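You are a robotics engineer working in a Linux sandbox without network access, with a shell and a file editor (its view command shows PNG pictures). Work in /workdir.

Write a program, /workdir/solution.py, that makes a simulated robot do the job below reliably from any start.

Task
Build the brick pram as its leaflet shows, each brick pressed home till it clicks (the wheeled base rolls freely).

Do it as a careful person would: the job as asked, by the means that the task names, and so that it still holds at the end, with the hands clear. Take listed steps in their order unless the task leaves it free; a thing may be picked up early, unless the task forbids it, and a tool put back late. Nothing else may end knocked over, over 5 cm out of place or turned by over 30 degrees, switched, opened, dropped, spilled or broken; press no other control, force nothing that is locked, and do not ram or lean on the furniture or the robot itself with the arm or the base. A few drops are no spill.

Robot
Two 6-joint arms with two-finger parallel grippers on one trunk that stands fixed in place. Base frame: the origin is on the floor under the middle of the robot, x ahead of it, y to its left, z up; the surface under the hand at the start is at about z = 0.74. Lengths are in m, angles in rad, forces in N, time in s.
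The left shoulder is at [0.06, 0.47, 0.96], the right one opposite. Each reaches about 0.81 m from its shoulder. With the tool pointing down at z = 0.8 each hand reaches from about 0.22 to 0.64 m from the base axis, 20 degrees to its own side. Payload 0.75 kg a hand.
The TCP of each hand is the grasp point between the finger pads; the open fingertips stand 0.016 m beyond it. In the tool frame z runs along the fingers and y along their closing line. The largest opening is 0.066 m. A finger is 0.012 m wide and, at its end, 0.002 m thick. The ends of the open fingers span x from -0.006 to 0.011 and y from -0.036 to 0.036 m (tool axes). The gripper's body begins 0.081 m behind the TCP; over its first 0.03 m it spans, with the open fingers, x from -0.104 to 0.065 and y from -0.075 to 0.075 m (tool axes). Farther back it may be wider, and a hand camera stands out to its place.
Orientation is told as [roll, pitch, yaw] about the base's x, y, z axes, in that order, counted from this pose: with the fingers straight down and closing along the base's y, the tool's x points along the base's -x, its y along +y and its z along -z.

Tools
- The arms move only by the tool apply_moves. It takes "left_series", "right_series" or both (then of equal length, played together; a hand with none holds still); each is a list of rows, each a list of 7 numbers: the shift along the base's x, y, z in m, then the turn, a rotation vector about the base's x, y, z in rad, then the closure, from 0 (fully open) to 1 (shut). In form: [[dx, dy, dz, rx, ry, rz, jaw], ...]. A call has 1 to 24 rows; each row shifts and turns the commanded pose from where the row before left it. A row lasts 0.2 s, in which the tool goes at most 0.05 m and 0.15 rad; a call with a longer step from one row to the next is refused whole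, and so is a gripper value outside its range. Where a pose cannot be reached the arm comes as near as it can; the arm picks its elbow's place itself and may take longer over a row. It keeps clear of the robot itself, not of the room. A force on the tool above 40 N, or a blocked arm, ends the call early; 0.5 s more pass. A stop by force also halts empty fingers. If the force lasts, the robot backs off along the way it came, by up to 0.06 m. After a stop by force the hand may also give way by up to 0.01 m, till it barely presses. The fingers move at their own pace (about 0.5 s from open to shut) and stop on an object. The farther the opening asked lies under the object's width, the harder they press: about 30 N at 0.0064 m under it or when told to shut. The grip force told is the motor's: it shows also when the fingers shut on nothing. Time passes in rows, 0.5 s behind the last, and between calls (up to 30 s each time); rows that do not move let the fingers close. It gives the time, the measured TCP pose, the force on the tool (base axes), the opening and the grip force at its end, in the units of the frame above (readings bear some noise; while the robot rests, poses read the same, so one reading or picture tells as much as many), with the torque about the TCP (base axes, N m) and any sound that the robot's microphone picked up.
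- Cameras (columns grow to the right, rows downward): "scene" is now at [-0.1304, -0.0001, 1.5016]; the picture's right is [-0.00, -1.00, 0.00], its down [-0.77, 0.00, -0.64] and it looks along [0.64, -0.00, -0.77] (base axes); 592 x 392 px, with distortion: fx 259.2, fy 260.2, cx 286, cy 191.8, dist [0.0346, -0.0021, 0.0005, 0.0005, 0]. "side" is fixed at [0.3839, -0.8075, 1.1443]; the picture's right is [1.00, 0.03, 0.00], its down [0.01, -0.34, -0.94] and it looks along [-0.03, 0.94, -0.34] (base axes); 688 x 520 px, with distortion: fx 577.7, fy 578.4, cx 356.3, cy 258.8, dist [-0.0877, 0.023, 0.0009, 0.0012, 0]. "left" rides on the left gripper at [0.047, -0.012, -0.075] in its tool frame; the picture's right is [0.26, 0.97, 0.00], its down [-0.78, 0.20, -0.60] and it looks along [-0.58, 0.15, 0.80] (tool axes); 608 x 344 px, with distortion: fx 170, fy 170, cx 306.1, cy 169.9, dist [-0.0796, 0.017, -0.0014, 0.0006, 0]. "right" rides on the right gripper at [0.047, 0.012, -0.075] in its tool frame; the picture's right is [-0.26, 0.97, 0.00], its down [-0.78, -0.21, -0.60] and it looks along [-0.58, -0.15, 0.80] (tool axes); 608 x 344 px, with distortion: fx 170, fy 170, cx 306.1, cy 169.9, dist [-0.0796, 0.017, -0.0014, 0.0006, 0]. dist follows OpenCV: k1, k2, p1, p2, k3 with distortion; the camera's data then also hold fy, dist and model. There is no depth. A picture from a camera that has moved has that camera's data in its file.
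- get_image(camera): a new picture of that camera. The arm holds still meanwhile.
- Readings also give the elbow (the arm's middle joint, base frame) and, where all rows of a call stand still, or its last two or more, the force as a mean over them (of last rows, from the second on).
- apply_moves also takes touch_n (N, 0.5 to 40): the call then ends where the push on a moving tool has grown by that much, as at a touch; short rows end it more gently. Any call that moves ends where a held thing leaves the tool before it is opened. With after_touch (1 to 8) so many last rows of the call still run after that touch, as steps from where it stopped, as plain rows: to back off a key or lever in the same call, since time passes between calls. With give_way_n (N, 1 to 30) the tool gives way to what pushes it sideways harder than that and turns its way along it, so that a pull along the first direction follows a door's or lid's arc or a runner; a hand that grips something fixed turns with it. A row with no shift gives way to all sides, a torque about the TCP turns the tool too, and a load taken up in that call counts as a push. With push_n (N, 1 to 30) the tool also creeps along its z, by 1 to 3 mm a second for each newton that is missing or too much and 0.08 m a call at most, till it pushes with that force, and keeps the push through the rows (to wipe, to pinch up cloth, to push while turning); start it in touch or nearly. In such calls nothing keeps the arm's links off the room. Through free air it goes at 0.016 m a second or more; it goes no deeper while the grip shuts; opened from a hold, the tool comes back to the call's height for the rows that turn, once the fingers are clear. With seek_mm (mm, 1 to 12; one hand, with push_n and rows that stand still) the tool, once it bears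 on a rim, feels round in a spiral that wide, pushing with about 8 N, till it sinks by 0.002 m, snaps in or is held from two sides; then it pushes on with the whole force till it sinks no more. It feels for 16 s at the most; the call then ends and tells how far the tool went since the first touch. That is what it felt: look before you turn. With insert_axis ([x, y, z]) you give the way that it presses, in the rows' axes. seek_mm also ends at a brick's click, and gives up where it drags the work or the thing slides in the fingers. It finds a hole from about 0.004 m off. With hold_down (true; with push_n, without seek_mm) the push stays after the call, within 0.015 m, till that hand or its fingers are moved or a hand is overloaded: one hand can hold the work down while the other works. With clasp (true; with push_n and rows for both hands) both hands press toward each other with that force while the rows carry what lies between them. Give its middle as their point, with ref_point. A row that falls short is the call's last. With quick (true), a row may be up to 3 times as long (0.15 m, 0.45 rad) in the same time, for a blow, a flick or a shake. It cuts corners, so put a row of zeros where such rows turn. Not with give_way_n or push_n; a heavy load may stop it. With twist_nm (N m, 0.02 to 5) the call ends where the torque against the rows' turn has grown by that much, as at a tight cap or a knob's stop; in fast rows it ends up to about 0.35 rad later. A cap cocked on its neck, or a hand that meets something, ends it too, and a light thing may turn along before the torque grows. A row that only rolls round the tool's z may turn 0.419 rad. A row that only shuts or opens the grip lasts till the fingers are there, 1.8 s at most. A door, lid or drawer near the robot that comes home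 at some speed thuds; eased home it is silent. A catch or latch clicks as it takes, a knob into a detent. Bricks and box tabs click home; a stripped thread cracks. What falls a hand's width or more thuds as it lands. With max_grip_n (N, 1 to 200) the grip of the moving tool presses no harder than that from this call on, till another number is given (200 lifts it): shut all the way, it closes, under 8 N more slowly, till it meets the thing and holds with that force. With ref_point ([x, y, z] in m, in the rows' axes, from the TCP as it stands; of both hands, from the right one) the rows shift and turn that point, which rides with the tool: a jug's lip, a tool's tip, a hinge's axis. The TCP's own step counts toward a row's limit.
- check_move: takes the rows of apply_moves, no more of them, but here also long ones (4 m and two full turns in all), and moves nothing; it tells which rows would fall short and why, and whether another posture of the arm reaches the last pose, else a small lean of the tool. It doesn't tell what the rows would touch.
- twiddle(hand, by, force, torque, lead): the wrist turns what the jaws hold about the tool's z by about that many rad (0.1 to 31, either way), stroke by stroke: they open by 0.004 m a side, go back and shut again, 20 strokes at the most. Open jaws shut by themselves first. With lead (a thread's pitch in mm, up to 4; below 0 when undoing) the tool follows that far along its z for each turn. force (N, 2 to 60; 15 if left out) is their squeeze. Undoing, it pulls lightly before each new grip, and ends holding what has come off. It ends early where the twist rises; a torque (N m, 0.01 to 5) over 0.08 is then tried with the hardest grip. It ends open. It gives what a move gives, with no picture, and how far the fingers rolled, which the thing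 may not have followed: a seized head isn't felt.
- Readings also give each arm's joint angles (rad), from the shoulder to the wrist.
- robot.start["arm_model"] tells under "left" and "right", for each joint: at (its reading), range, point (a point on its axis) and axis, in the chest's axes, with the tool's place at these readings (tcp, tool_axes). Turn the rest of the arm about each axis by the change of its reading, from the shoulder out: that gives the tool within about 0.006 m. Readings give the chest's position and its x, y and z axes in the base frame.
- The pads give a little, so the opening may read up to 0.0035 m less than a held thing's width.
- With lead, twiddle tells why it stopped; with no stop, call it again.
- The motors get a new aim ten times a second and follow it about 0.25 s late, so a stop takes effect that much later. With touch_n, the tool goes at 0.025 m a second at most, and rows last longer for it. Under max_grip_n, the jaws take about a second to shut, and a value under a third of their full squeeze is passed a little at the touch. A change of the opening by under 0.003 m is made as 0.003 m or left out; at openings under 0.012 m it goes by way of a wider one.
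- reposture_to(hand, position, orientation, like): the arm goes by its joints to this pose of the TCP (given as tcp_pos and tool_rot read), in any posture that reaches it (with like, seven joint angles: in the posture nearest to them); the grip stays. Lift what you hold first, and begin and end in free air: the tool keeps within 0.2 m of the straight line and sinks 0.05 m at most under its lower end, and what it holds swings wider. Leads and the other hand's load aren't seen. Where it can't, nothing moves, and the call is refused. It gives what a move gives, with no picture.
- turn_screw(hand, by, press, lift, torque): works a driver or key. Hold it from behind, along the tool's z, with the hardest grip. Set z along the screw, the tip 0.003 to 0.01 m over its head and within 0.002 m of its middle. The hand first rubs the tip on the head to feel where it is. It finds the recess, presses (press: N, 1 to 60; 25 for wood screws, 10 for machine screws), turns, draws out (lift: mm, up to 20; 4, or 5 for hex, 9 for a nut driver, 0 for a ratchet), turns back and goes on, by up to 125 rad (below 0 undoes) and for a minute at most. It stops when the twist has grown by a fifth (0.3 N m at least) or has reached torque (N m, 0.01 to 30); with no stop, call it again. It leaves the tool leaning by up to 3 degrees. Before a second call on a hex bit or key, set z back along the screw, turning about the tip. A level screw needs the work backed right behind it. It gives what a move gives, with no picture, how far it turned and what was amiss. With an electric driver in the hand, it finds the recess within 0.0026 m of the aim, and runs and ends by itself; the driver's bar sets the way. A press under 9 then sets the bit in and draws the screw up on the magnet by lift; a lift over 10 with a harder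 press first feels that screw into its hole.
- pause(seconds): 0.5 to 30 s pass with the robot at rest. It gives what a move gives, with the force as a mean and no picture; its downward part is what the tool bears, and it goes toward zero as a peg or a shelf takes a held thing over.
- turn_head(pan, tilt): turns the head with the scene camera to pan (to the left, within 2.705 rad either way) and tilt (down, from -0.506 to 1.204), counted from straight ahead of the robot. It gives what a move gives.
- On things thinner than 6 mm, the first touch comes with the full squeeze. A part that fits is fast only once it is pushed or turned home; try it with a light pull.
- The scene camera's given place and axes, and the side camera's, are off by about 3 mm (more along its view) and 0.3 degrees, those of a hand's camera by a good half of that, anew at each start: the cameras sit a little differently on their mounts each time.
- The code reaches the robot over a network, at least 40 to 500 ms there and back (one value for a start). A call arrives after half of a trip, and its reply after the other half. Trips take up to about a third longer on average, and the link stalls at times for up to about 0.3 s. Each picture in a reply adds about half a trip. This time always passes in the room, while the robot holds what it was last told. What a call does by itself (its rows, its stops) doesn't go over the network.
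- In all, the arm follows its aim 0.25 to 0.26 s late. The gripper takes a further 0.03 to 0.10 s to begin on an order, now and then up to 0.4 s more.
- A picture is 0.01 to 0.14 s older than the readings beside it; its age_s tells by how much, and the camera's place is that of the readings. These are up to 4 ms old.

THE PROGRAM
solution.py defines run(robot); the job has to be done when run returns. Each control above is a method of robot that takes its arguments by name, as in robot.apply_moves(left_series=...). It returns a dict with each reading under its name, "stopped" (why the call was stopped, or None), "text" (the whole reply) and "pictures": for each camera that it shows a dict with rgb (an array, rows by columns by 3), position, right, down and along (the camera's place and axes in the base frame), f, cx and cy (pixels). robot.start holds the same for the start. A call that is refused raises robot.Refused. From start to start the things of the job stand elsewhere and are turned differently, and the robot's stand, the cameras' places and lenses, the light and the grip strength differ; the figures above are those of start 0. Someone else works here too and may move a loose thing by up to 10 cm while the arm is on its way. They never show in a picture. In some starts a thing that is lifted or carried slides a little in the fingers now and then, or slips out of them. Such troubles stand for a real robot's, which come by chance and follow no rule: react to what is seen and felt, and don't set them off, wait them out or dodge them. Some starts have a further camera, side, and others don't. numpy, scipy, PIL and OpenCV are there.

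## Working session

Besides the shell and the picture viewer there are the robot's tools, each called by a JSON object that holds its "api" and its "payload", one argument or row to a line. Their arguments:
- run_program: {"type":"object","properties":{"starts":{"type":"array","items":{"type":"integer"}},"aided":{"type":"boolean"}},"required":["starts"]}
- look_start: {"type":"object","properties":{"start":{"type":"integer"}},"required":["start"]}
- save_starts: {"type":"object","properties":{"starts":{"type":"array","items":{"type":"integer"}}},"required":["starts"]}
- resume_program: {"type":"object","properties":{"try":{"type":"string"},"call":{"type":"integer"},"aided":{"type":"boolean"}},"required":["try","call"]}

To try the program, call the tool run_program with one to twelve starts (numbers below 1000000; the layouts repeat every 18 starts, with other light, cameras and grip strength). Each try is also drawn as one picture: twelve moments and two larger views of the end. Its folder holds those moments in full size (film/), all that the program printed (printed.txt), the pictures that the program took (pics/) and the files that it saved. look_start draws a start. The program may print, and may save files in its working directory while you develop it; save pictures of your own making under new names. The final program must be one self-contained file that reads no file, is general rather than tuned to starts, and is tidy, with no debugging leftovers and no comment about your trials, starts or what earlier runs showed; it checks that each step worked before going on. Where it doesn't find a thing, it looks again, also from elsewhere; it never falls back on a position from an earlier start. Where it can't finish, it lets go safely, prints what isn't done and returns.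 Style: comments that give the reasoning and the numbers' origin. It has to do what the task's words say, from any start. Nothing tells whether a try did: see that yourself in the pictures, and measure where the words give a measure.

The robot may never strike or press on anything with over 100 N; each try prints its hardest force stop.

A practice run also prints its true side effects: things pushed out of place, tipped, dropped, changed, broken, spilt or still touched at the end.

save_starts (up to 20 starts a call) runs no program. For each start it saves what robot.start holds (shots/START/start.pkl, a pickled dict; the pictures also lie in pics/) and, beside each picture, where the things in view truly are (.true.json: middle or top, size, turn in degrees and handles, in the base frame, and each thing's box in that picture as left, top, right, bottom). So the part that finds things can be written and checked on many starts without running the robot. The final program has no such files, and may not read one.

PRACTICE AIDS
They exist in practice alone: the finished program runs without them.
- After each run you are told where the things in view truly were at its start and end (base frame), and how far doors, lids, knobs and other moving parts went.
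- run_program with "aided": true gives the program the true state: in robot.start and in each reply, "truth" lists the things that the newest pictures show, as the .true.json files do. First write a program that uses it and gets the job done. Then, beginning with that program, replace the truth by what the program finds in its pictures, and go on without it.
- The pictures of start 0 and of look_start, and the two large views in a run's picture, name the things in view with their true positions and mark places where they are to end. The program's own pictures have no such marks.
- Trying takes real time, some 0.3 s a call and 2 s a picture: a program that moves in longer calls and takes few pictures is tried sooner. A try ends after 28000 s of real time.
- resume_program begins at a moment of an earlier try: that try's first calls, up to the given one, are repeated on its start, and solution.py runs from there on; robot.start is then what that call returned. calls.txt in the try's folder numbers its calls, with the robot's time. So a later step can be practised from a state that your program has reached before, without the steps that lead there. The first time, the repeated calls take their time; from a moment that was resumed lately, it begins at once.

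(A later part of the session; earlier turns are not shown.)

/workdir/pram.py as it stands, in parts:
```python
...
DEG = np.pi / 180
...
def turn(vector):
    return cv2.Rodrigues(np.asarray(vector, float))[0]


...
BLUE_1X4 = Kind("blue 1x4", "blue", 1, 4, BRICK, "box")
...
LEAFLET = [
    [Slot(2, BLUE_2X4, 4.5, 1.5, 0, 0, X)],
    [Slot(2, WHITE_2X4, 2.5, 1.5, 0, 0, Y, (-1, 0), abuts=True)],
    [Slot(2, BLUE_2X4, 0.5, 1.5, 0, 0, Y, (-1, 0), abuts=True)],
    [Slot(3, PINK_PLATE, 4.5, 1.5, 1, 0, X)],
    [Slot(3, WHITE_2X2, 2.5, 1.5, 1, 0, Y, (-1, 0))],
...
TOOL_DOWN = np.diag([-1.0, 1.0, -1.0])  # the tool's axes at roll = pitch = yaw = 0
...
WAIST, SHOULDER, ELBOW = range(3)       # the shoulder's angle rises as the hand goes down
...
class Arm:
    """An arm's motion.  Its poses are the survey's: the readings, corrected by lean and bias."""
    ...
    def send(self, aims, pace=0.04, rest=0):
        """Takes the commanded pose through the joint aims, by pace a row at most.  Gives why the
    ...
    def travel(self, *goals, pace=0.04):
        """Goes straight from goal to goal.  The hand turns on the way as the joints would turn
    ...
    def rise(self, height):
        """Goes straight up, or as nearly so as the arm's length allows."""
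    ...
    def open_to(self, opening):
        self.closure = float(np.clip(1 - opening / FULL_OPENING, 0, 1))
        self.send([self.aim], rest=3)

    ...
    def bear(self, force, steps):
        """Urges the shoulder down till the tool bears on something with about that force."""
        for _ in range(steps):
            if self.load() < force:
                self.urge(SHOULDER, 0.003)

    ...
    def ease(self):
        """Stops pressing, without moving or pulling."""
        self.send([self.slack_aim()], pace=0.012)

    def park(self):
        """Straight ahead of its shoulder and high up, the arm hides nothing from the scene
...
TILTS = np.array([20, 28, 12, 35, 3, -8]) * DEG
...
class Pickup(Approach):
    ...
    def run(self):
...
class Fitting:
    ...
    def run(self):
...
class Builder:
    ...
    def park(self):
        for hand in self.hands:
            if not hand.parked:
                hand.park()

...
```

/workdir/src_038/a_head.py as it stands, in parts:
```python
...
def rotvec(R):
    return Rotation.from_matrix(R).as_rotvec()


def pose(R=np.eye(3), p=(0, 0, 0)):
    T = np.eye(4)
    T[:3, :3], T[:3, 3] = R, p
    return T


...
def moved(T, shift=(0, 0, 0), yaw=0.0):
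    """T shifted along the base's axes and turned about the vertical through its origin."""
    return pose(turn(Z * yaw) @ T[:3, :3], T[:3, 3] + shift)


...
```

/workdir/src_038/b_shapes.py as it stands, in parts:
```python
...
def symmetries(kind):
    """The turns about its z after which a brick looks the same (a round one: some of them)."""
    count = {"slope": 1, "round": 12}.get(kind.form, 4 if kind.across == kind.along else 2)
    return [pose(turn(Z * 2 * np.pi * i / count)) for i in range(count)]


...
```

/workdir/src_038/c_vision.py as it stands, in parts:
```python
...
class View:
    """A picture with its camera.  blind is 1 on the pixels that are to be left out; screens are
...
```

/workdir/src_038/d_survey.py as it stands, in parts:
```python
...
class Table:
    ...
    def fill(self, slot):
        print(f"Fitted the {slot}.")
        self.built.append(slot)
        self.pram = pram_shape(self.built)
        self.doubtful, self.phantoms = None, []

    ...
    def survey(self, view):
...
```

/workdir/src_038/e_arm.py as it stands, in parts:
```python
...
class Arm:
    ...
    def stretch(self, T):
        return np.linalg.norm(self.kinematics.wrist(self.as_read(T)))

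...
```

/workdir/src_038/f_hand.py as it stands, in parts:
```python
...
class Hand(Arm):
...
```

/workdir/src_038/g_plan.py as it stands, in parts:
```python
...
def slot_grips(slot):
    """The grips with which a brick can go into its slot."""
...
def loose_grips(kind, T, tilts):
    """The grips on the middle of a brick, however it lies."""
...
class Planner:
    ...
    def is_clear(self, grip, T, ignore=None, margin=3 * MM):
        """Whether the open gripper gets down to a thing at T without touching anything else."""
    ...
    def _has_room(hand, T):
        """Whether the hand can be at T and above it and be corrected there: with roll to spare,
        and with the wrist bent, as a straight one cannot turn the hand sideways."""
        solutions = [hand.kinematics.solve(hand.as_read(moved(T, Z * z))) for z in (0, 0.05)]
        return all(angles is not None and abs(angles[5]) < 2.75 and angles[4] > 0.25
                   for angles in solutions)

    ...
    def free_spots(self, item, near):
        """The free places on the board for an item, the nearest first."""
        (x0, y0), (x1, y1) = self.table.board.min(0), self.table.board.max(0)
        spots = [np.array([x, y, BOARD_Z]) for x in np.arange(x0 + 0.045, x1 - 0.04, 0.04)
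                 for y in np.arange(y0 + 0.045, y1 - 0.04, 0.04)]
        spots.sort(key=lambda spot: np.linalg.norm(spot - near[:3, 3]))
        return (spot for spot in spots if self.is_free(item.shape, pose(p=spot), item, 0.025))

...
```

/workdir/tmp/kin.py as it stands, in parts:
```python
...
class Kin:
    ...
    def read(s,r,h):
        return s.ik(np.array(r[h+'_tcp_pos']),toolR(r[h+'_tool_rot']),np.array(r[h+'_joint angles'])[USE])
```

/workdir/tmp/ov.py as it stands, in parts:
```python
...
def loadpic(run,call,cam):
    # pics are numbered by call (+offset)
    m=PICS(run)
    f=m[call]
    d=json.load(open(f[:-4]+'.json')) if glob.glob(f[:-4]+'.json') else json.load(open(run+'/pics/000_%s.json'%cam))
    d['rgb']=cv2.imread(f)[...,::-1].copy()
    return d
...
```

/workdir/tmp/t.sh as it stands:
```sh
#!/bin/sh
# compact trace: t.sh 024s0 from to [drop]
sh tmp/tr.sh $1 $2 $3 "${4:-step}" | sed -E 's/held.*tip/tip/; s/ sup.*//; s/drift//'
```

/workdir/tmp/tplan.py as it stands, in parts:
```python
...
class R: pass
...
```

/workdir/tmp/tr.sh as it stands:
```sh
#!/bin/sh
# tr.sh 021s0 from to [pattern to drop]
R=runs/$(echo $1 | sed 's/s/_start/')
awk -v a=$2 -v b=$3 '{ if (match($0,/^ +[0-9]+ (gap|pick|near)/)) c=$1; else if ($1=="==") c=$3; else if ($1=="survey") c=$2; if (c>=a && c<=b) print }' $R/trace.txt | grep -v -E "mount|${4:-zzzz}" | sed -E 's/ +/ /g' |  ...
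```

```bash
cd /workdir && sh tmp/t.sh 038s27 467 680 'step|urge|pick|line_up -> True|push' | sed -E 's/ tip.*//' | cut -c1-70 | awk '{printf "%s%s",$0,(NR%2?" | ":"\n")}'; cat tmp/ov.py | head -30
```

```text
 467 gap 0.62 -1.79 6.43 1.22 0.54 -0.40 load -1.3 |  sink 4.5 swing 0.0
 471 gap 0.10 -1.79 3.77 0.99 0.11 -0.21 load 2.7 |  473 gap 0.19 -1.27 3.75 0.63 0.16 0.14 load 1.5
 475 gap 0.40 -0.40 3.70 0.66 0.56 1.59 load 1.0 |  477 gap 0.41 -0.34 3.70 0.71 0.59 1.54 load 0.8
 479 gap 0.40 -0.29 3.71 0.83 0.56 1.42 load 0.6 |  481 gap 0.38 -0.29 3.72 0.90 0.41 1.52 load 0.6
 slide -> True |  483 gap 0.38 -0.39 3.70 0.70 0.62 1.37 load 6.6
 485 gap 0.37 -0.45 3.71 0.78 0.57 1.40 load 10.7 |  487 gap 0.37 -0.47 3.70 0.98 0.63 1.37 load 15.2
 489 gap 0.33 -0.49 3.69 1.04 0.62 1.16 load 20.4 |  491 gap 0.28 -0.46 3.66 1.14 0.68 1.17 load 25.1
 493 gap 0.24 -0.41 3.55 0.97 0.95 1.33 load 29.8 |  press -> False
 496 gap 0.25 0.68 8.08 1.49 0.47 3.24 load -20.1 |  lift -> True
 500 gap -0.98 -2.76 7.35 1.63 -0.01 -0.12 load -19.0 |  504 gap -0.08 -2.19 6.25 1.49 0.05 -0.38 load -1.1
 sink 4.4 swing 0.0 |  509 gap 0.54 -2.07 3.85 1.66 0.14 -0.51 load 3.5
 511 gap 0.58 -1.43 3.82 1.23 0.25 -0.21 load 1.6 |  513 gap 0.60 -1.23 3.77 1.17 0.20 -0.14 load 1.2
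 515 gap 0.76 -0.49 3.80 1.35 0.21 0.89 load 1.4 |  517 gap 0.78 -0.25 3.79 1.45 0.09 0.89 load 1.3
 519 gap 0.81 -0.09 3.73 1.39 0.22 1.25 load 1.0 |  slide -> True
 521 gap 0.84 -0.16 3.73 1.33 0.29 1.13 load 7.2 |  523 gap 0.82 -0.48 3.75 1.19 0.28 0.92 load 10.8
 525 gap 0.80 -0.64 3.72 0.89 0.31 1.37 load 14.3 |  527 gap 0.80 -0.59 3.73 0.94 0.28 1.31 load 18.7
 529 gap 0.80 -0.48 3.68 1.14 0.26 1.15 load 23.8 |  531 gap 0.79 -0.58 3.71 1.23 0.31 1.41 load 28.6
 press -> False |  533 gap 1.60 -0.14 6.03 1.40 0.21 1.81 load -17.1
 lift -> True |  538 gap 1.33 -0.32 11.43 1.47 -0.37 0.29 load -18.8
 543 gap 1.46 -0.36 11.67 1.00 0.29 -0.26 load -9.4 |  546 gap 0.12 -2.16 7.34 1.09 0.15 -0.79 load -1.5
 sink 5.5 swing 0.0 |  552 gap -0.13 -1.56 3.77 0.95 0.06 -0.63 load 3.3
 554 gap -0.15 -1.54 3.83 0.90 0.02 -0.64 load 2.1 |  556 gap -0.00 -0.78 3.81 0.93 0.08 0.67 load 2.0
 558 gap 0.13 -0.20 3.84 1.12 0.03 1.18 load 2.2 |  560 gap 0.10 -0.16 3.78 1.00 0.21 1.18 load 2.4
 562 gap 0.15 -0.12 3.74 0.83 0.16 1.17 load 2.5 |  slide -> True
 564 gap 0.10 -0.13 3.69 0.86 0.33 1.17 load 7.6 |  566 gap 0.12 -0.05 3.60 0.67 0.50 1.24 load 10.5
 568 gap 0.02 -0.15 3.62 0.91 0.46 0.97 load 14.7 |  570 gap 0.00 -0.03 3.45 0.92 0.68 1.01 load 19.7
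 572 gap -0.04 -0.03 3.42 1.02 0.67 0.81 load 24.7 |  press -> False
 574 gap 0.34 0.64 6.85 1.99 0.49 2.61 load -18.0 |  lift -> True
 survey 589 9/9 worst 6mm 6deg pram -4 0 0deg | == call 589 real 1788s: left wheeled base -> None tilt 36 camside [0.8
 592 near entry 10.0 level False lean [0.855 0.788 0.002] bias [-3.516 |  sink 7.6 swing 0.0
 survey 616 9/9 worst 6mm 9deg pram -5 -1 -1deg | == call 616 real 1857s: right blue 1x4 -> [ 16. -24. 19.2] tilt -26 ca
 618 near entry 12.6 level True lean [ 1.624 0.523 -0.01 ] bias [-4.49 |  sink 9.1 swing 0.0
 sink 6.6 swing 0.0 |  648 gap -0.01 -4.70 41.74 -2.99 -0.15 0.88 load 5.2
 650 gap -0.21 -3.52 33.26 -0.17 -0.35 -0.43 load -17.7 |  652 gap -0.34 -3.36 10.73 0.11 -0.01 -0.09 load 3.1
 657 gap 1.11 -3.25 6.76 0.54 -0.18 0.03 load -9.7 |  659 gap -0.14 -2.07 7.25 0.67 0.20 -0.68 load -9.6
 sink 5.1 swing 0.0 |  663 gap 0.30 -1.67 3.57 0.71 0.21 -0.64 load 2.8
 665 gap 0.30 -1.67 3.59 0.60 0.26 -0.50 load 3.0 |  667 gap -0.24 0.35 2.74 0.54 0.20 -0.15 load 2.4
 slide -> True |  669 gap -0.32 0.06 -0.11 0.27 1.03 0.06 load 6.4
 !! 670 apply_moves ['heard: click'] |  671 gap -0.17 0.52 -0.37 1.26 0.10 -0.65 load 12.6
 press -> True |  survey 678 8/8 worst 5mm 6deg pram -4 2 1deg
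"""overlay of logged locate results: ov.py RUN call [call...]"""
import sys,pickle,json,glob,cv2,numpy as np
sys.path.insert(0,'/workdir')
from pram import *
import pram
KINDS={k.name:k for k in list(SHAPES)}
def loadpic(run,call,cam):
    # pics are numbered by call (+offset)
    m=PICS(run)
    f=m[call]
    d=json.load(open(f[:-4]+'.json')) if glob.glob(f[:-4]+'.json') else json.load(open(run+'/pics/000_%s.json'%cam))
    d['rgb']=cv2.imread(f)[...,::-1].copy()
    return d
_P={}
def PICS(run):
    if run not in _P:
        F=[f for f in sorted(glob.glob(run+'/pics/*.png'),key=lambda f:int(f.split('/')[-1].split('_')[0])) if '/000_' not in f]
        C=[int(l.split()[0]) for l in open(run+'/calls.txt') if 'get_image' in l]
        _P[run]=dict(zip(C[len(C)-len(F):],F))
    return _P[run]
def shapeof(e):
    if e['key']=='pram': return Shape([(BASE,np.eye(4))]+[(KINDS[n],p) for n,p in e['built']])
    if e['key']=='fingers': return finger_outline(e['width'])
    return SHAPES[KINDS[e['key']]]
def viewof(run,e):
    v=View(loadpic(run,e['call'],e['cam'])); v.pose=e['vpose']
    if e['key']!='fingers':
        for side in (-1,1):
            wedge=np.vstack([finger_section(e['width'],side,h) for h in (0,62*MM)])
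            for c in (wedge,finger_knuckle(e['width'],side)): fill_hull(v.blind,v.project(e['tool'],c),1)
```

```bash
cd /workdir && grep -E '^ +(333|382|447|481|562|663|667|671) gap' runs/038_start27/trace.txt | cut -c1-170; rm -f tmp/a.png; python3 tmp/ov.py runs/038_start27 382 447 667 671; grep -E '^ +[0-9]+ gap' runs/038_start29/trace.txt | awk '$1>330 && $1<450' | cut -c1-66 | awk '{printf "%s%s",$0,(NR%2?" | ":"\n")}'
```

```text
    333 gap    0.71  -3.77   3.90   0.28   0.15  -0.04 load  3.3  held  -1.48   0.01   0.38   0.35   0.48   0.21  tip -0.0 0.6  sup 0.96 0.81
    382 gap   -0.01  -0.40   3.81   1.07   0.56   1.49 load  2.4  held  -1.42  -0.06   0.51   0.11   0.14   0.04  tip 0.0 -0.1  sup 0.77 0.82
    447 gap    0.29  -1.09   3.84   1.14   0.07   0.13 load  3.5  held  -1.43  -0.03   0.46   0.19   0.01   0.13  tip -0.1 0.0  sup 0.77 0.86
    481 gap    0.38  -0.29   3.72   0.90   0.41   1.52 load  0.6  held  -1.30  -0.05   0.43   0.15  -0.39  -0.05  tip 0.0 -0.0  sup 0.75 0.84
    562 gap    0.15  -0.12   3.74   0.83   0.16   1.17 load  2.5  held  -1.22  -0.06   0.49   0.08  -0.88  -0.21  tip -0.0 -0.1  sup 0.85 0.82
    663 gap    0.30  -1.67   3.57   0.71   0.21  -0.64 load  2.8  held  -0.67  -0.06   0.37  -0.43   0.22   0.18  tip -0.1 0.3  sup 0.76 0.81
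    667 gap   -0.24   0.35   2.74   0.54   0.20  -0.15 load  2.4  held  -0.69  -0.03   0.34  -0.44   0.22   0.05  tip -0.1 0.2  sup 0.82 0.84
    671 gap   -0.17   0.52  -0.37   1.26   0.10  -0.65 load 12.6  held  -0.90   0.03   0.41  -0.36   0.80  -0.25  tip -0.2 0.3  sup 0.91 0.84
    345 gap   -6.49   3.11  45.59  -0.48   2.36  -1.82 load  1.2   |     347 gap    1.02  -4.42  29.56   0.22   0.15   0.01 load -2.1  
    349 gap   -0.14  -3.04   9.63   0.42   0.21  -0.24 load  1.3   |     354 gap    1.14  -3.21   8.14   0.95   0.72  -0.13 load -9.6  
    356 gap    0.07  -2.31   8.41   1.14   0.82  -0.01 load -9.4   |     359 gap   -0.46  -2.40   4.06   1.15   0.52  -0.16 load  2.7  
    361 gap   -0.47  -2.03   4.16   1.12   0.57   0.19 load  2.3   |     363 gap   -0.48  -1.63   4.21   1.02   0.67   0.29 load  2.3  
    365 gap   -0.26  -0.81   4.08   0.64   1.10   1.62 load  2.1   |     367 gap   -0.22  -0.65   4.07   0.63   1.14   1.79 load  2.0  
    369 gap   -0.27  -0.53   4.10   0.64   1.15   1.96 load  1.4   |     371 gap   -0.26  -0.64   4.06   0.83   1.16   1.72 load  7.6  
    373 gap   -0.27  -0.70   4.01   0.91   1.37   1.71 load 11.6   |     375 gap   -0.20  -0.68   4.00   0.90   1.55   1.86 load 16.0  
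    377 gap   -0.19  -0.63   3.98   0.87   1.68   1.85 load 20.6   |     379 gap   -0.21  -0.57   3.93   1.01   1.61   1.70 load 25.0  
    381 gap   -0.21  -0.59   3.82   2.21   1.85   1.69 load 29.9   |     384 gap    0.99   0.31   7.96   2.72   1.75   1.77 load -18.8 
    389 gap    1.77  -2.11   7.02   1.73  -0.16  -0.47 load -0.4   |     393 gap    0.48  -2.41   8.68   1.79   0.14  -0.34 load -9.5  
    397 gap   -0.08  -3.69   4.28   0.33   1.09   0.70 load  2.5   |     399 gap   -0.11  -3.76   4.33  -0.06   1.25   0.96 load  0.9  
    401 gap    0.37  -1.71   3.85   1.31   0.31  -0.35 load  0.5   |     403 gap    0.37  -1.52   3.87   1.20   0.33  -0.37 load  0.6  
    405 gap    0.65  -0.35   3.82   1.23   0.57   1.77 load  0.4   |     407 gap    0.65  -0.34   3.79   1.15   0.65   1.84 load  0.4  
    409 gap    0.63  -0.32   3.78   1.21   0.63   1.69 load  0.3   |     411 gap    0.40  -0.30   3.65   1.30   0.79   1.53 load  7.8  
    413 gap    0.34  -0.22   3.53   1.34   0.87   1.16 load 12.4   |     415 gap    0.19  -0.27   3.51   1.49   1.14   1.13 load 16.5  
    417 gap    0.17  -0.29   3.48   1.64   1.14   0.99 load 20.6   |     419 gap    0.13  -0.20   3.37   1.70   1.31   0.91 load 25.3  
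    421 gap    0.02   0.09   2.61   1.92   2.02   0.57 load 29.7   |     423 gap   -0.11   0.13   2.57   4.42   1.76   0.37 load -18.7 
    426 gap   -0.05   0.50   2.48   7.72   1.60  -0.07 load -21.1  |     427 gap   -0.09   0.46   2.52   7.92   1.71   0.05 load -21.1 
    434 gap   -0.06   0.09   2.70   2.16   1.55   0.33 load  3.1   |     436 gap   -0.09   0.09   2.69   2.20   1.58   0.40 load  7.0  
    438 gap   -0.07   0.15   2.52   2.12   1.77   0.38 load  9.5   |     440 gap   -0.16  -0.02   1.86   2.21   2.09   0.33 load 14.0  
    442 gap   -0.39  -0.82   1.02   1.52   2.41   1.27 load 18.4   |     444 gap   -0.39  -0.75   0.99   1.64   2.26   1.34 load 23.7  
    446 gap   -0.36  -0.69   0.89   1.57   2.11   1.25 load 28.3   | 
```

View /workdir/tmp/a.png

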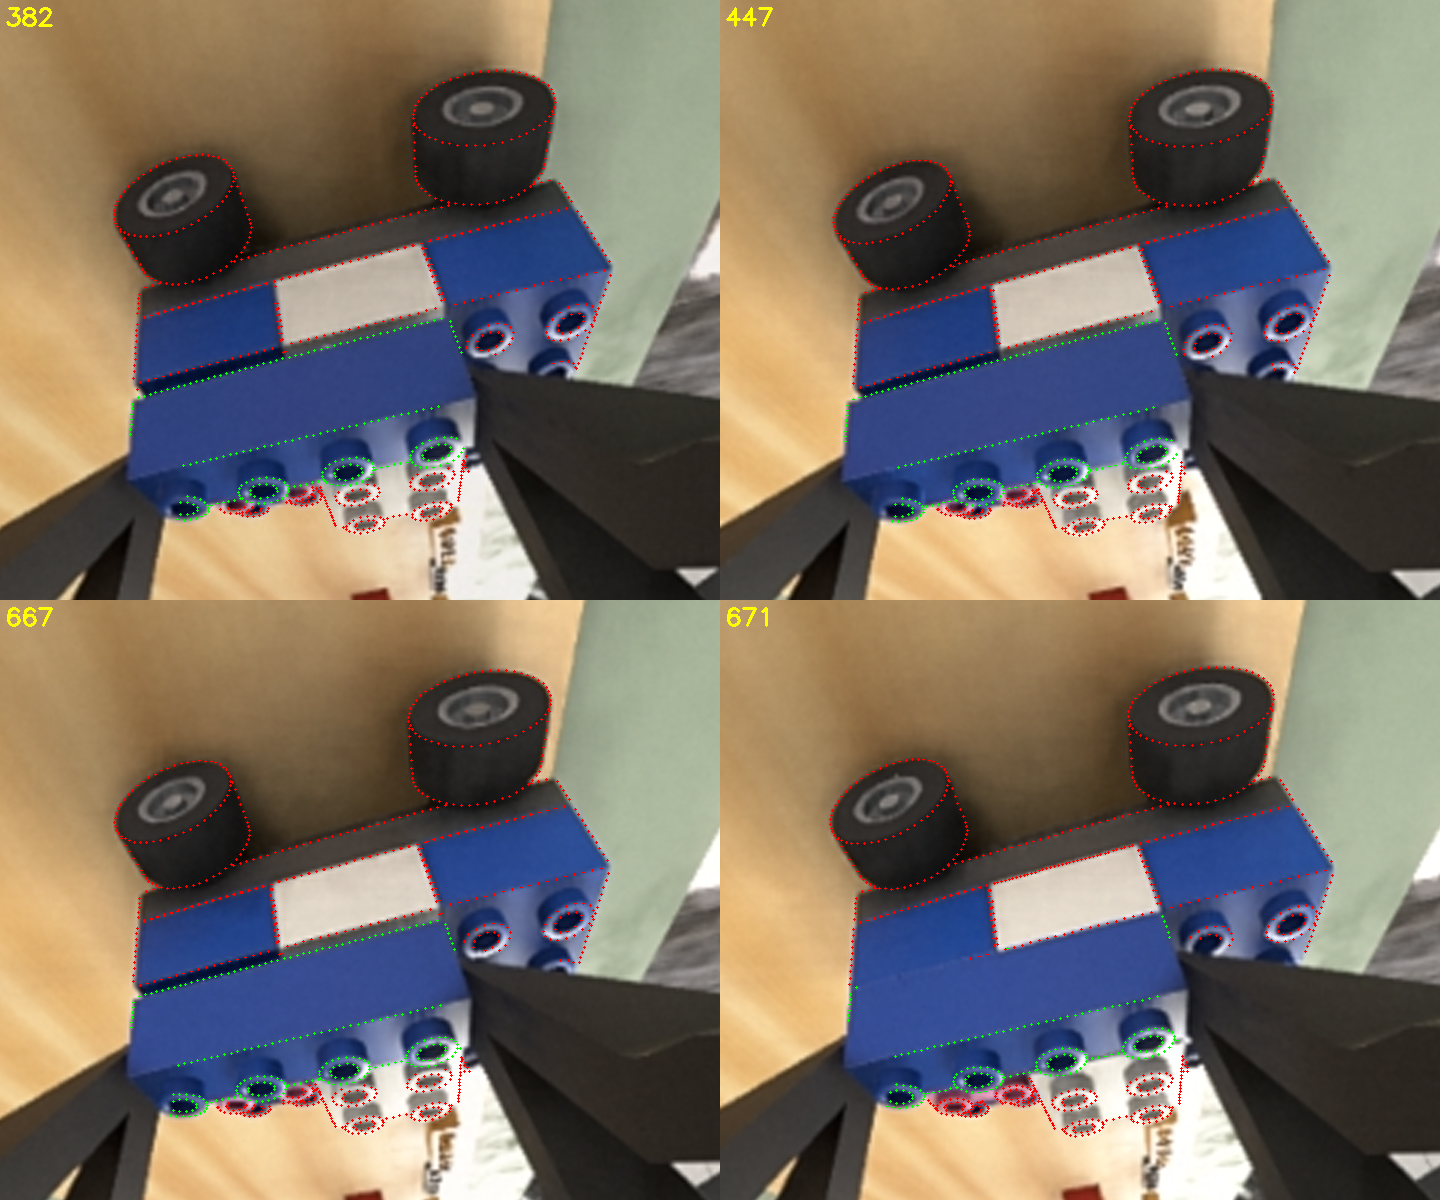

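```bash
cd /workdir && sed -n 60,190p src/d_survey.py; cat tmp/tplan.py; ls runs/038_start27/state_* | tail -8; sh tmp/t.sh 038s27 676 730 'step|urge' | cut -c1-150
```

```text
        """Has the brick that was fitted last looked at again."""
        self.doubtful = self.built.pop() if self.built else None
        self.pram = pram_shape(self.built)

    def pram_shapes(self):
        """What the pram may look like."""
        return [self.pram] + ([pram_shape(self.built + [self.doubtful])] if self.doubtful else [])

    def survey(self, view):
        self._limit(view, REACH_FAR)
        colour = view.board_colour()
        if colour is None:
            raise Setback("the board is not in view")
        view.sort_colours(colour)
        self._find_board(view)
        self._limit(view, self.board[:, 0].max() + 0.02)    # the leaflet lies behind the board
        top = np.vstack([self._patch(view, "table", 0.15), self._patch(view, "board")])
        view.blind[:] = 1
        fill_hull(view.blind, top, 0)
        self._find_pram(view)
        taken = grown(view.silhouette(self.pram, self.pram_pose), 1) + grown(view.blind, 1)
        view.blind[:] = 0
        for phantom in self.phantoms:
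            view.colours[phantom.kind.colour] *= 1 - view.silhouette(phantom.shape, phantom.pose)
        known, self.items = self.items, []
        for colour in ("blue", "red", "pink", "yellow", "white", "dark"):
            if colour == "dark":    # the blurred border of a blue brick is dark grey too
                taken += sum(grown(view.silhouette(item.shape, item.pose), 2)
                             for item in self.items if item.kind.colour == "blue")
            view.colours[colour] *= taken == 0
            self._find_bricks(view, colour, known)

    def search(self, view):
        """Adds the bricks of the next one's colour that a hand camera sees near the board."""
        colour, known, self.items = self.missing()[0].kind.colour, self.items, []
        view.blind = np.maximum(view.blind, grown(view.silhouette(self.pram, self.pram_pose), 8))
        view.colours[colour] *= 1 - view.blind
        self._find_bricks(view, colour, known)
        found = [item for item in self.items if self.inside_board(item.middle()) > -0.1]
        self.items = found + [old for old in known if old.kind.colour != colour or all(
            np.linalg.norm(old.middle() - item.middle()) > 0.025 for item in found)]

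    @staticmethod
    def _limit(view, far):
        corners = [(x, y * REACH_WIDE, TABLE_Z) for x in (REACH_NEAR, far) for y in (-1, 0, 1)]
        view.blind[:] = 1
        fill_hull(view.blind, view.project(np.eye(4), np.array(corners)), 0)

    @staticmethod
    def _patch(view, colour, share=1):
        """The border of a colour's largest patch, and of those with this share of its size."""
        mask = np.uint8(view.colours[colour] * (1 - view.blind) > 0.5)
        mask = cv2.morphologyEx(mask, cv2.MORPH_OPEN, np.ones((3, 3), np.uint8))
        _, labels = cv2.connectedComponents(grown(mask, 2))
        sizes = np.bincount(labels[mask > 0], minlength=1)
        if sizes.max() < 1000:
            raise Setback(f"the {colour} is not in view")
        large = np.isin(labels, np.flatnonzero(sizes >= share * sizes.max()))
        return cv2.convexHull(cv2.findNonZero(mask * large))[:, 0]

    def _find_board(self, view):
        border = self._patch(view, "board")
        points = np.float32([view.on_level(pixel, BOARD_Z)[:2] for pixel in border])
        self.board = cv2.boxPoints(cv2.minAreaRect(points))

    def _find_pram(self, view):
        if self.pram_pose is None:
            self.pram_pose = pose(p=(*self.board.mean(0), BOARD_Z + DECK_HEIGHT))
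        # The bare base looks the same from both ends; its end next to the robot gets the hood.
        widest, sightings = 180 if len(self.built) > 3 else 80, []
        for shape in self.pram_shapes():
            sighting = Sighting(self.pram_pose, 0, 0)
            for yaws, radius in (([0], 0.3), (range(-widest, widest + 1, 10), 0.03),
                                 (range(-6, 7, 2), 0.01)):
                sighting = spot(view, shape, sighting.pose, np.array(yaws) * DEG, radius)
            sightings.append(sighting)
        best = max(sightings, key=lambda sighting: sighting.score)
        if best.fill < (0 if self.doubtful else 0.3):
            raise Setback("the pram is not in view")
        self.pram_pose = best.pose

    def _patch_fits(self, view, pixel, kinds):
        """How well each kind of brick explains the patch round a pixel."""
        fits = {}
        for kind in dict.fromkeys(kinds):
            point = view.on_level(pixel, BOARD_Z + BRICK / 2)
            point = view.on_level(pixel, self.level(point) + kind.height / 2)
            sighting = Sighting(pose(p=point - Z * kind.height / 2), 0, 0)
            span = 360 // len(symmetries(kind))
            for yaws, radius in ((range(0, span, 15), 0.02), (range(-9, 10, 3), 0.004)):
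                sighting = spot(view, SHAPES[kind], sighting.pose, np.array(yaws) * DEG, radius)
            fits[kind] = sighting
        return fits

    def _find_bricks(self, view, colour, known):
        """Peels a colour's patches off the picture, the largest first, and then deals the
        missing bricks out to them so that they fit best on the whole."""
        kinds = [slot.kind for slot in self.missing() if slot.kind.colour == colour]
        places = []
        for _ in range(len(kinds) + 6 if kinds else 0):
            patches = np.uint8(cv2.blur(view.colours[colour], (3, 3)) > 0.4)
            count, labels, stats, _ = cv2.connectedComponentsWithStats(patches)
            if count < 2:
                break
            patch = labels == 1 + stats[1:, cv2.CC_STAT_AREA].argmax()
            fits = self._patch_fits(view, np.argwhere(patch).mean(0)[::-1], kinds)
            kind = max(fits, key=lambda kind: fits[kind].score)
            covered = grown(view.silhouette(SHAPES[kind], fits[kind].pose), 2)
            if fits[kind].fill > -0.3 and covered[patch].any():
                places.append(fits)
            else:
                covered = grown(np.float32(patch), 1)
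            view.colours[colour] *= 1 - covered
        choices = [[Item(kind, fits[kind].pose) for kind in kinds] for fits in places]
        scores = np.array([[fits[kind].score for kind in kinds] for fits in places])
        # What a hand camera saw from close by holds as long as the brick stays in its place.
        for old, i, j in itertools.product(known, range(len(places)), range(len(kinds))):
            if (old.inspected and old.kind == kinds[j]
                    and np.linalg.norm((old.middle() - choices[i][j].middle())[:2]) < 9 * MM):
                choices[i][j], scores[i, j] = old, 1000
        if places:
            pairs = zip(*linear_sum_assignment(scores, maximize=True))
            self.items += [choices[i][j] for i, j in pairs]


import sys; sys.path.insert(0,'/workdir/tmp')
from tsurvey import *
class R: pass
import pram; pram.print=lambda *a:None
def true_item(x):
    k=NAME[x['name']]; yaw=x['yaw']-(0 if 'slope' in x['name'] else 90)
    if x['tilt']>45: T=pose(turn(Z*yaw*DEG),(*x['centre'][:2],x['foot_top_z'][0]+.001))@rests(k)[1]
    else: T=pose(turn(Z*yaw*DEG),(*x['centre'][:2],x['foot_top_z'][0]))
    return Item(k,T)
def d(plan,start):
    g=plan.grip; T=plan.goal@g.tool
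    return '%s%+d%s(%d,%d)'%(plan.hand.side[0].upper(),round(g.tilt/DEG),'xyXY'[np.argmax(np.r_[T[:2,0],-T[:2,0]])].swapcase(),plan.hand.stretch(start@g.tool)*1e3,plan.hand.stretch(T)*1e3)
if __name__=='__main__':
  for s in map(int,sys.argv[1:]) if sys.argv[1:] else range(18):
    st=pickle.load(open(f'shots/{s}/start.pkl','rb')); v=View(st['pictures']['scene']); truth=json.load(open(f'shots/{s}/pics/000_scene.true.json'))['things']
    allt={}
    for cam in('scene','left','right','side'):
        try:
            for x in json.load(open(f'shots/{s}/pics/000_{cam}.true.json'))['things']: allt[(x['name'],tuple(x['centre']))]=x
        except FileNotFoundError: pass
    truth=list(allt.values())
    t=Table(); t.survey(v); r=R(); r.start=st; H=[Hand(r,h) for h in('left','right')]; P=Planner(t,H)
    t.items=[true_item(x) for x in truth if x['name'] in NAME]; b=[x for x in truth if 'base' in x['name']][0]; t.pram_pose=pose(p=(*b['centre'][:2],BOARD_Z+DECK_HEIGHT))
    out=[]; t0=time.time()
    for it in range(40):
        if not t.missing(): break
        p=P.next_plan()
        if not p: out.append('STUCK'); break
        if p.item is t.pram: out.append('pram->%.2f,%.2f '%tuple(p.goal[:2,3])+d(p,t.pram_pose)); t.pram_pose=p.goal
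        elif p.slot: out.append(d(p,p.item.pose) if p.slot.step in (2,6) and p.slot.closing[0] or p.slot.kind==PINK_PLATE else '.'); t.doubtful=p.slot; rv=P.review(p.slot); out.append(d(rv,t.pram_pose) if rv and p.slot.kind==BLACK_PLATE else '' if rv else 'NOREVIEW'); t.fill(p.slot); t.items.remove(p.item)
        else: out.append('MOVE '+p.item.kind.name+d(p,p.item.pose)+' up %.2f'%p.goal[2,2]); p.item.pose=p.goal if p.goal[2,2]<0.9 or p.goal[2,2]>0.999 else pose(p=(*p.goal[:2,3],BOARD_Z))
    print(s,'%.0fs'%(time.time()-t0),' '.join(out))
runs/038_start27/state_6.pkl
runs/038_start27/state_616.pkl
runs/038_start27/state_678.pkl
runs/038_start27/state_691.pkl
runs/038_start27/state_697.pkl
runs/038_start27/state_710.pkl
runs/038_start27/state_716.pkl
runs/038_start27/state_85.pkl
 survey 678 8/8 worst 5mm 6deg pram -4 2 1deg
 survey 691 8/8 worst 5mm 6deg pram -4 -1 -1deg
== call 691 real 2046s: left wheeled base -> [16. 24. 19.2] tilt 28 camside [-0. -0.9] stretch 526
 692 near entry 0.0 level True lean [0.855 0.788 0.002] bias [ 0.264 4.293 -1.748]
 693 find_brick None
 survey 697 8/8 worst 5mm 6deg pram -4 2 1deg
 survey 710 8/8 worst 5mm 9deg pram -4 -1 -1deg
== call 710 real 2097s: left wheeled base -> [16. 24. 19.2] tilt 28 camside [-0. -0.9] stretch 525
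 711 near entry 0.0 level True lean [ 0.466 0.976 -0.002] bias [-3.027 -0.487 -1.079]
 712 find_brick None
 survey 716 8/8 worst 5mm 9deg pram -4 2 1deg
```

```bash
cd /workdir && cat > tmp/tstate.py <<'EOF'
"""load(run,call) -> table,hands,planner as they were after that survey"""
import sys; sys.path.insert(0,'/workdir/tmp')
from tplan import *
from ov import loadpic
def load(run,call):
    S=pickle.load(open(f'{run}/state_{call}.pkl','rb')); s=int(run.split('start')[1])%18
    r=R(); r.start=pickle.load(open(f'shots/{s}/start.pkl','rb')); H=[Hand(r,h) for h in('left','right')]
    t=Table()
    for i,j in S['built']: t.fill(LEAFLET[i][j])
    for i,j in S['doubt']: t.doubtful=LEAFLET[i][j]
    t.pram_pose=S['pram_pose']
    for h,d in zip(H,S['hands']): h.__dict__.update(d)
    t.survey(View(loadpic(run,call,'scene')))
    return t,H,Planner(t,H)
EOF
python3 - <<'EOF'
import sys; sys.path.insert(0,'/workdir/tmp')
from tstate import *
t,H,P=load('runs/038_start27',678)
print(t.pram_pose[:3,3],t.board.round(3).tolist(),[(h.bias.round(3),np.degrees(rotvec(h.lean)).round(1)) for h in H])
it=[i for i in t.items if i.kind==BLUE_1X4][0]; print(it.pose.round(3))
slot=LEAFLET[5][1]
for h in H:
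    for g in slot_grips(slot):
        T=t.pram_pose@slot.pose@g.tool
        print(h.side,round(g.tilt/DEG),T[1,0].round(1),'goal',round(h.stretch(moved(T,Z*.015))*1e3),P._has_room(h,T),'start',[ (round(h.stretch(moved(it.pose@same@g.tool,Z*.015))*1e3)) for same in symmetries(it.kind)])
for h in H:
    print([(round(g.tilt/DEG),round(h.stretch(moved(it.pose@g.tool,Z*.015))*1e3),P.is_clear(g,it.pose,it)) for g in loose_grips(it.kind,it.pose,TILTS) if h.stretch(moved(it.pose@g.tool,Z*.015))<.59])
print(len(list(P.free_spots(it,it.pose))))
EOF
```

```text
[0.442 0.004 0.781] [[0.38100001215934753, -0.35899999737739563], [0.6850000023841858, -0.35899999737739563], [0.6859999895095825, 0.4009999930858612], [0.38199999928474426, 0.4009999930858612]] [(array([ 0.   ,  0.004, -0.002]), array([0.9, 0.8, 0. ])), (array([-0.003, -0.005,  0.004]), array([ 2. ,  0.6, -0. ]))]
[[ 0.743 -0.669  0.     0.558]
 [ 0.669  0.743  0.    -0.219]
 [ 0.     0.     1.     0.749]
 [ 0.     0.     0.     1.   ]]
left 12 1.0 goal 635 False start [856, 846]
left 3 1.0 goal 610 False start [851, 848]
left -8 1.0 goal 581 True start [847, 853]
left -18 1.0 goal 555 True start [845, 859]
left -26 0.9 goal 535 True start [844, 864]
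left 12 -1.0 goal 565 True start [846, 856]
left 3 -1.0 goal 589 True start [848, 851]
left -8 -1.0 goal 619 False start [853, 847]
left -18 -1.0 goal 646 False start [859, 845]
left -26 -0.9 goal 666 False start [864, 844]
right 12 1.0 goal 615 False start [519, 610]
right 3 1.0 goal 640 False start [550, 578]
right -8 1.0 goal 672 False start [589, 539]
right -18 1.0 goal 700 False start [624, 504]
right -26 0.9 goal 721 False start [650, 478]
right 12 -1.0 goal 689 False start [610, 519]
right 3 -1.0 goal 663 False start [578, 550]
right -8 -1.0 goal 632 False start [539, 589]
right -18 -1.0 goal 604 False start [504, 624]
right -26 -0.9 goal 582 True start [478, 650]
[]
[(20, 587, True), (12, 577, True), (3, 568, True), (-8, 558, True), (20, 550, True), (28, 548, True), (12, 554, True), (35, 547, True), (3, 561, True), (-8, 571, True), (3, 578, True), (-8, 539, True), (20, 491, True), (28, 466, True), (12, 518, True), (35, 446, True), (3, 550, True), (-8, 589, True)]
54
```

```bash
cd /workdir && sh tmp/t.sh 038s25 676 790 'step|urge' | cut -c1-150; sh tmp/t.sh 038s31 453 540 'step|urge' | cut -c1-150;  sh tmp/t.sh 038s20 6 30 'step|urge' | cut -c1-200; sh tmp/t.sh 038s25 263 290 'step|urge' | cut -c1-200;
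```

```text
 survey 676 3/3 worst 2mm 3deg pram 2 0 1deg
== call 676 real 1736s: right yellow round -> [ 40. -24. 38.4] tilt 12 camside [0. 1.] stretch 498
 677 near entry 12.6 level True lean [ 0.483 -2.62 -0.019] bias [-2.526 11.501 2.791]
 survey 685 3/3 worst 2mm 3deg pram 2 0 1deg
== call 685 real 1752s: right yellow round -> None tilt 40 camside [-0. -0.8] stretch 284
 687 near entry 14.1 level True lean [ 0.483 -2.62 -0.019] bias [-2.526 11.501 2.791]
 690 pick -2.90 1.89 23.51 -0.68 -0.29 0.14 lean 1.3 -1.8
 693 pick -1.30 1.21 -0.37 -0.43 0.53 0.00 lean 1.3 -1.8
 survey 708 3/3 worst 2mm 3deg pram 2 0 1deg
== call 708 real 1814s: right yellow round -> [ 40. -24. 38.4] tilt 12 camside [0. 1.] stretch 504
 710 near entry 12.6 level True lean [ 1.263 -1.779 -0.04 ] bias [ 2.736 -0.013 3.405]
 survey 718 3/3 worst 2mm 3deg pram 2 0 1deg
== call 718 real 1832s: right yellow round -> None tilt 40 camside [-0.2 0.7] stretch 319
 720 near entry 12.1 level True lean [ 1.263 -1.779 -0.04 ] bias [ 2.736 -0.013 3.405]
 723 pick -1.06 -3.14 17.47 -0.32 1.27 0.43 lean -1.9 -1.4
 725 pick -0.56 -0.02 19.67 0.77 1.48 0.26 lean -1.9 -1.4
 728 pick -0.07 -0.26 0.22 -0.81 -2.44 0.51 lean -1.9 -1.4
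 survey 744 3/3 worst 3mm 3deg pram 2 0 1deg
== call 744 real 1900s: right yellow round -> [ 40. -24. 38.4] tilt 12 camside [0. 1.] stretch 506
 746 near entry 12.6 level True lean [-1.901 -1.391 0.005] bias [-8.661 -4.904 -3.148]
 749 pick 0.09 -0.78 20.43 -0.59 -0.04 -0.25 lean -1.5 -2.2
 752 pick 0.03 -0.47 -0.40 0.27 -0.03 -0.04 lean -1.5 -2.2
 757 gap -2.01 9.07 63.72 2.10 0.12 2.06 load 0.0 tip -0.0 0.0 T 749/0 819/1 882/2
 759 gap -0.15 -0.96 16.61 0.35 0.05 0.25 load 0.3 tip 0.0 -0.0 T 749/0 819/1 835/1
 761 gap -0.52 -0.55 10.21 -0.51 0.14 0.29 load -0.2 tip 0.0 -0.0 T 749/0 819/1 828/1
 765 gap 0.82 -2.58 8.83 -1.09 0.09 0.82 load -10.6 tip -0.0 0.0 T 749/0 819/1 827/2
 line_up -> True
 sink 6.3 swing 0.0
 767 gap 1.09 -2.18 5.58 -0.83 0.29 0.89 load 2.9 tip -0.0 -0.1 T 749/0 819/1 824/1
 touch -> False
 770 gap 1.42 -1.65 8.00 -0.68 0.38 0.94 load -21.2 tip 0.0 -0.2 T 749/0 819/1 826/1
 lift -> True
 772 gap 0.27 -1.59 8.36 -0.63 0.18 2.31 load -10.6 tip 0.0 -0.0 T 749/0 819/1 826/1
 line_up -> True
 sink 5.8 swing 0.0
 774 gap -0.42 -2.07 5.63 -0.56 0.41 2.37 load 2.8 tip 0.0 -0.0 T 749/0 819/1 824/1
 776 gap -0.49 -0.98 5.58 -0.88 0.40 2.30 load 2.4 tip -0.0 0.0 T 749/0 819/1 823/1
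 778 gap -0.10 0.40 3.01 -0.90 0.60 2.85 load 1.4 tip -0.0 0.0 T 749/0 819/1 821/1
 slide -> True
 push 3 read 5.2  -0.6 0.0 -1.8
 780 gap -0.01 0.31 1.49 -1.31 0.69 2.96 load 1.3 tip -0.0 0.1 T 749/0 819/1 819/1
 push 5.5 read 10.0  1.3 -0.1 -1.9
 782 gap 0.02 0.37 1.39 -1.06 0.07 2.93 load 5.0 tip 0.1 0.4 T 749/0 819/1 819/1
 press -> True
 survey 453 12/13 worst 9mm 11deg pram -1 3 2deg
== call 453 real 949s: right wheeled base -> [0. 0. 0.] tilt 20 camside [-0.9 0.1] stretch 532
 455 near entry 0.0 level True lean [ 0.877 -0.607 0.002] bias [0.044 4.187 0.367]
 456 find_brick 0.06 0.07 0.50 0.09 -0.20 -0.03
 459 pick 0.28 -0.36 8.96 0.04 -0.37 -0.13 lean 1.1 -0.3
 462 pick -0.03 -0.07 6.65 0.29 -0.51 0.17 lean 1.1 -0.3
 sink 4.0 swing 0.0
 push 10 read 15.9  0.0 -0.1 -0.3
 push 17 read 23.9  -0.3 0.0 -0.4
 push 24 read 24.0  -0.6 -0.0 -0.4
 push 30 read 36.9  -0.8 -0.2 -0.4
 !! 473 apply_moves ['stopped in row 3 (right hand): the force on the tool passed its limit at 44 N (the readings are from after the stop); the comman
 push 50 read 1.1  -0.9 -0.2 0.5
 477 find_brick 0.02 0.05 0.47 0.17 -0.03 -0.06
 survey 481 12/12 worst 9mm 6deg pram -2 4 2deg
== call 481 real 1003s: right blue 2x4 -> [-32. 0. 0.] tilt 20 camside [ 0.9 -0. ] stretch 437
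 482 near entry 12.6 level False lean [ 1.033 -0.878 0.004] bias [ 0.442 3.897 -0.335]
 survey 490 12/12 worst 10mm 6deg pram -2 4 2deg
== call 490 real 1018s: right blue 2x4 -> None tilt 40 camside [ 0.5 -0.5] stretch 542
 491 near entry 14.1 level False lean [ 1.033 -0.878 0.004] bias [ 0.442 3.897 -0.335]
 494 pick 0.38 -1.80 21.09 -0.27 0.37 -0.22 lean 1.0 -0.9
 498 pick -1.02 -2.27 17.93 1.01 -0.01 -1.93 lean 1.0 -0.9
 500 pick -0.17 -2.20 18.30 0.56 0.11 -0.37 lean 1.0 -0.9
 sink 7.7 swing 0.0
 survey 509 12/12 worst 9mm 6deg pram -2 4 2deg
== call 509 real 1062s: right blue 2x4 -> None tilt 40 camside [ 0.5 -0.5] stretch 543
 510 near entry 14.1 level False lean [ 1.033 -0.878 0.004] bias [1.204 0.751 4.501]
 513 pick -0.49 -0.14 20.42 -0.34 0.37 -0.04 lean 1.0 -0.9
 516 pick 0.66 -2.56 17.50 -0.50 -0.32 -0.63 lean 1.0 -0.9
 518 pick 0.83 -1.38 17.62 -0.42 0.07 -0.00 lean 1.0 -0.9
 sink 7.0 swing 0.0
 520 pick -0.15 -0.25 10.99 0.24 0.61 0.06 lean 1.0 -0.9
 522 pick 0.29 -2.68 0.92 0.02 0.30 -0.22 lean 1.0 -0.9
 survey 6 14/14 worst 12mm 7deg pram -2 -1 0deg; white 2x2->white 2x2 d2 y23
== call 6 real 8s: left wheeled base -> None tilt 36 camside [0.8 0. ] stretch 518
 8 near entry 10.0 level True lean [0. 0. 0.] bias [0. 0. 0.]
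 11 pick -0.88 0.69 18.32 -0.49 0.02 0.02 lean 2.3 -3.1
 14 pick -0.58 -1.25 14.09 -0.57 -1.05 -0.44 lean 2.3 -3.1
 sink 7.6 swing 0.0
 16 pick -1.67 -0.15 8.25 -0.31 -0.84 -0.20 lean 2.3 -3.1
 18 pick -0.28 0.52 -0.83 0.16 0.39 0.23 lean 2.3 -3.1
 !! 22 apply_moves ['stopped in row 1 (left hand): the held thing left the tool; the commanded pose is now the measured one']
 survey 30 14/14 worst 12mm 14deg pram -2 -4 -1deg
== call 30 real 43s: left blue 2x4 -> [32. 0. 0.] tilt 28 camside [-0.1 -0.9] stretch 529
 survey 263 11/11 worst 6mm 8deg pram 1 1 0deg
== call 263 real 696s: left pink 2x2 plate -> [32. 0. 19.2] tilt 20 camside [ 0. -0.9] stretch 494
 264 near entry 4.6 level True lean [ 0.46 -3.653 0.057] bias [ -2.957 -18.688 1.941]
 267 pick 0.63 1.53 13.50 0.23 0.70 0.38 lean 2.4 -2.2
 270 pick -0.67 -1.34 -1.25 0.29 0.31 -0.49 lean 2.4 -2.2
 272 pick -0.64 -0.68 -0.56 -0.38 -1.23 0.02 lean 2.4 -2.2
 !! 275 apply_moves ['stopped in row 1 (left hand): the held thing left the tool; the commanded pose is now the measured one']
 survey 281 11/11 worst 6mm 8deg pram 1 1 0deg
== call 281 real 720s: left wheeled base -> [32. 0. 19.2] tilt 20 camside [ 0. -0.9] stretch 503
 283 near entry 0.0 level True lean [ 2.402 -2.22 -0.01 ] bias [-3.084 -0.992 -6.447]
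 284 find_brick None
 survey 288 11/11 worst 6mm 7deg pram 1 1 0deg
== call 288 real 733s: left pink 2x2 plate -> [32. 0. 19.2] tilt 20 camside [ 0. -0.9] stretch 504
 289 near entry 4.6 level True lean [ 2.015 -4.725 0.05 ] bias [-3.413 -4.451 -5.343]
```

```bash
cd /workdir && python3 - <<'EOF'
import re,glob,numpy as np
for f in sorted(glob.glob('runs/038_*/trace.txt')):
    L=open(f).read().split('\n== ')
    out=[]
    for b in L[1:]:
        g=[l for l in b.split('\n') if re.match(r' +\d+ gap',l)]
        if len(g)<3: continue
        raw=b.split('\n'); ld=[]
        for i,l in enumerate(raw):
            if re.match(r' +\d+ gap',l) and 'step' not in raw[i-1] and len(ld)<3: ld.append(float(l.split('load')[1].split()[0]))
        out.append('%s/%s/%s'%tuple(ld))
    print(f[5:16],' '.join(out))
EOF
grep -A14 -E '^ +711 gap' runs/038_start22/trace.txt | cut -c1-100; grep -B8 -E '^ +711 gap' runs/038_start22/trace.txt | cut -c1-100
```

```text
038_start20 0.7/-22.7/0.2 -1.3/0.2/-0.8 2.4/0.6/2.6 0.6/-19.8/0.8 1.4/2.5/1.5 -0.7/-22.7/-0.4 0.5/0.6/1.0 0.0/0.3/0.7 0.7/1.3/-0.6 2.7/-19.2/2.7 2.9/1.2/1.8 0.3/-1.8/-19.4 1.2/0.8/0.6 0.8/-22.3/0.6
038_start22 0.5/2.1/-0.1 3.4/-17.5/2.3 2.3/-0.0/-0.1 -0.4/-20.1/-2.1 -0.1/-17.3/-1.2 0.6/-1.2/1.7 3.2/0.2/1.9 0.0/0.7/-0.4 1.2/-1.4/-1.7 0.1/-23.1/-1.6 1.5/0.4/0.8 0.1/-1.8/-1.7
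038_start25 3.5/1.7/2.0 -3.6/-0.5/1.9 1.4/0.9/-0.2 2.4/-20.0/1.6 0.6/1.9/1.1 -2.1/-1.3/-2.0 1.2/0.2/1.4 -1.6/-1.5/-1.8 2.2/0.3/0.5 0.1/-0.9/-0.8 -0.2/1.3/-2.9 0.0/0.3/-0.2
038_start27 1.2/2.9/0.5 3.3/-1.3/-0.5 2.1/0.5/0.3 0.7/-3.1/-2.9 -0.2/-20.5/-2.1 0.9/0.6/-0.8 5.2/-17.7/3.1
038_start29 0.3/2.7/0.7 -0.0/1.3/1.0 0.9/1.8/0.6 2.4/2.8/2.2 2.1/-21.3/-1.1 1.2/-2.1/1.3 -0.7/0.2/2.7 -0.5/-23.6/-1.4 1.7/1.4/0.0 0.3/-3.0/-0.6 0.6/-0.9/-0.4 0.4/2.7/0.5 2.6/2.2/0.6 1.4/2.5/1.2
038_start31 0.4/1.1/-0.7 -0.2/-1.4/0.5 0.0/0.4/0.7
    711 gap   -0.21   2.86   6.85   0.83   0.32  -0.11 load -10.5  held  -0.18   0.23   1.05  -0.56 
    line_up -> True
       sink 4.3 swing 0.0
       urge 1 3.0
       urge 1 3.0
       urge 1 3.0
       urge 1 3.0
    717 gap   -0.83   2.66   2.90   0.78   0.38  -0.09 load  3.0  held  -0.20   0.18   1.04  -0.73  
       urge 0 5.4
    719 gap   -0.45   2.80   3.81   1.51 -18.39   0.07 load  1.9  held  -0.10   0.33   0.97  -0.32  
    slide -> False
       urge 1 -4.0
    722 gap   -2.10   1.05  10.06   0.89 -18.65  -0.09 load -17.8  held  -0.22   0.18   1.20  -0.50 
       urge 1 -4.0
       urge 1 -4.0
== call 692 real 1950s: left yellow round -> [40.  24.  38.4] tilt 12 camside [-0. -1.] stretch 522
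    694 near entry 12.6 level True  lean [0.898 1.824 0.019] bias [10.293  5.411 -0.218]
    697 pick   1.90  -0.36  19.47  -0.18  -0.09  -0.11  lean 0.5 1.8 sup 0.90
    700 pick   0.31   0.32  -0.98   0.74   0.52   0.03  lean 0.5 1.8 sup 0.88
    705 gap    1.36   1.83  59.51   0.41  -0.16  -1.36 load  0.1  held  -0.12   0.17   1.10  -0.74  
    707 gap   -0.96   1.25  15.10   0.07   0.71   0.02 load -1.8  held  -0.19   0.21   1.10  -0.59  
    709 gap   -0.20   0.16   7.63   0.13   0.31   0.02 load -1.7  held  -0.18   0.20   1.13  -0.51  
       step      .           .           .       -9.0/-10.5   6.1/  9.4   3.1/  2.9
    711 gap   -0.21   2.86   6.85   0.83   0.32  -0.11 load -10.5  held  -0.18   0.23   1.05  -0.56 
```

```bash
cd /workdir && cat > solution.py <<'EOF'
import sys; sys.path.insert(0,'/workdir')
from pram import *
import pickle,re
def run(robot):
    B=Builder(robot); robot.turn_head(pan=0.0,tilt=0.98); B.survey(); out=[]
    _take=Arm._take
    def take(s,r):
        _take(s,r); s.w=np.r_[r[s.side+'_ft_force'],r[s.side+'_moment']]; s.text=r['text']
    Arm._take=take
    for h in B.hands:
        y=0.03*(1 if h.side=='left' else -1)+B.table.pram_pose[1,3]
        R=turn(Z*(90 if h.side=='right' else -90)*DEG+Z*np.pi)@TOOL_DOWN@turn(Y*12*DEG)
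        x=B.table.pram_pose[0,3]-0.1
        h.travel(pose(R,(x,y,0.85)),pose(R,(x,y,0.79))); h.open_to(0); h.bear(4,40); z=h.read_pose[2,3]; 
        for rep in range(4):
            h.rise(0.02); h.travel(pose(R,(x,y,z+0.007)),pace=0.008); rows=[]
            for i in range(16):
                h.send([h.aim+0.002*np.eye(6)[SHOULDER]],0.001,rest=2*(rep%2))
                rows.append(((h.read_pose[2,3]-z)*1e3,h.load(),(h.jacobian.T@h.w)[SHOULDER]/-h.jacobian[2,SHOULDER],h.w[2]))
                if h.load()>7: break
            out.append((h.side,rep,np.array(rows)))
        h.ease(); h.park()
    pickle.dump(out,open('probe.pkl','wb'))
EOF
```

```text
(no output)
```

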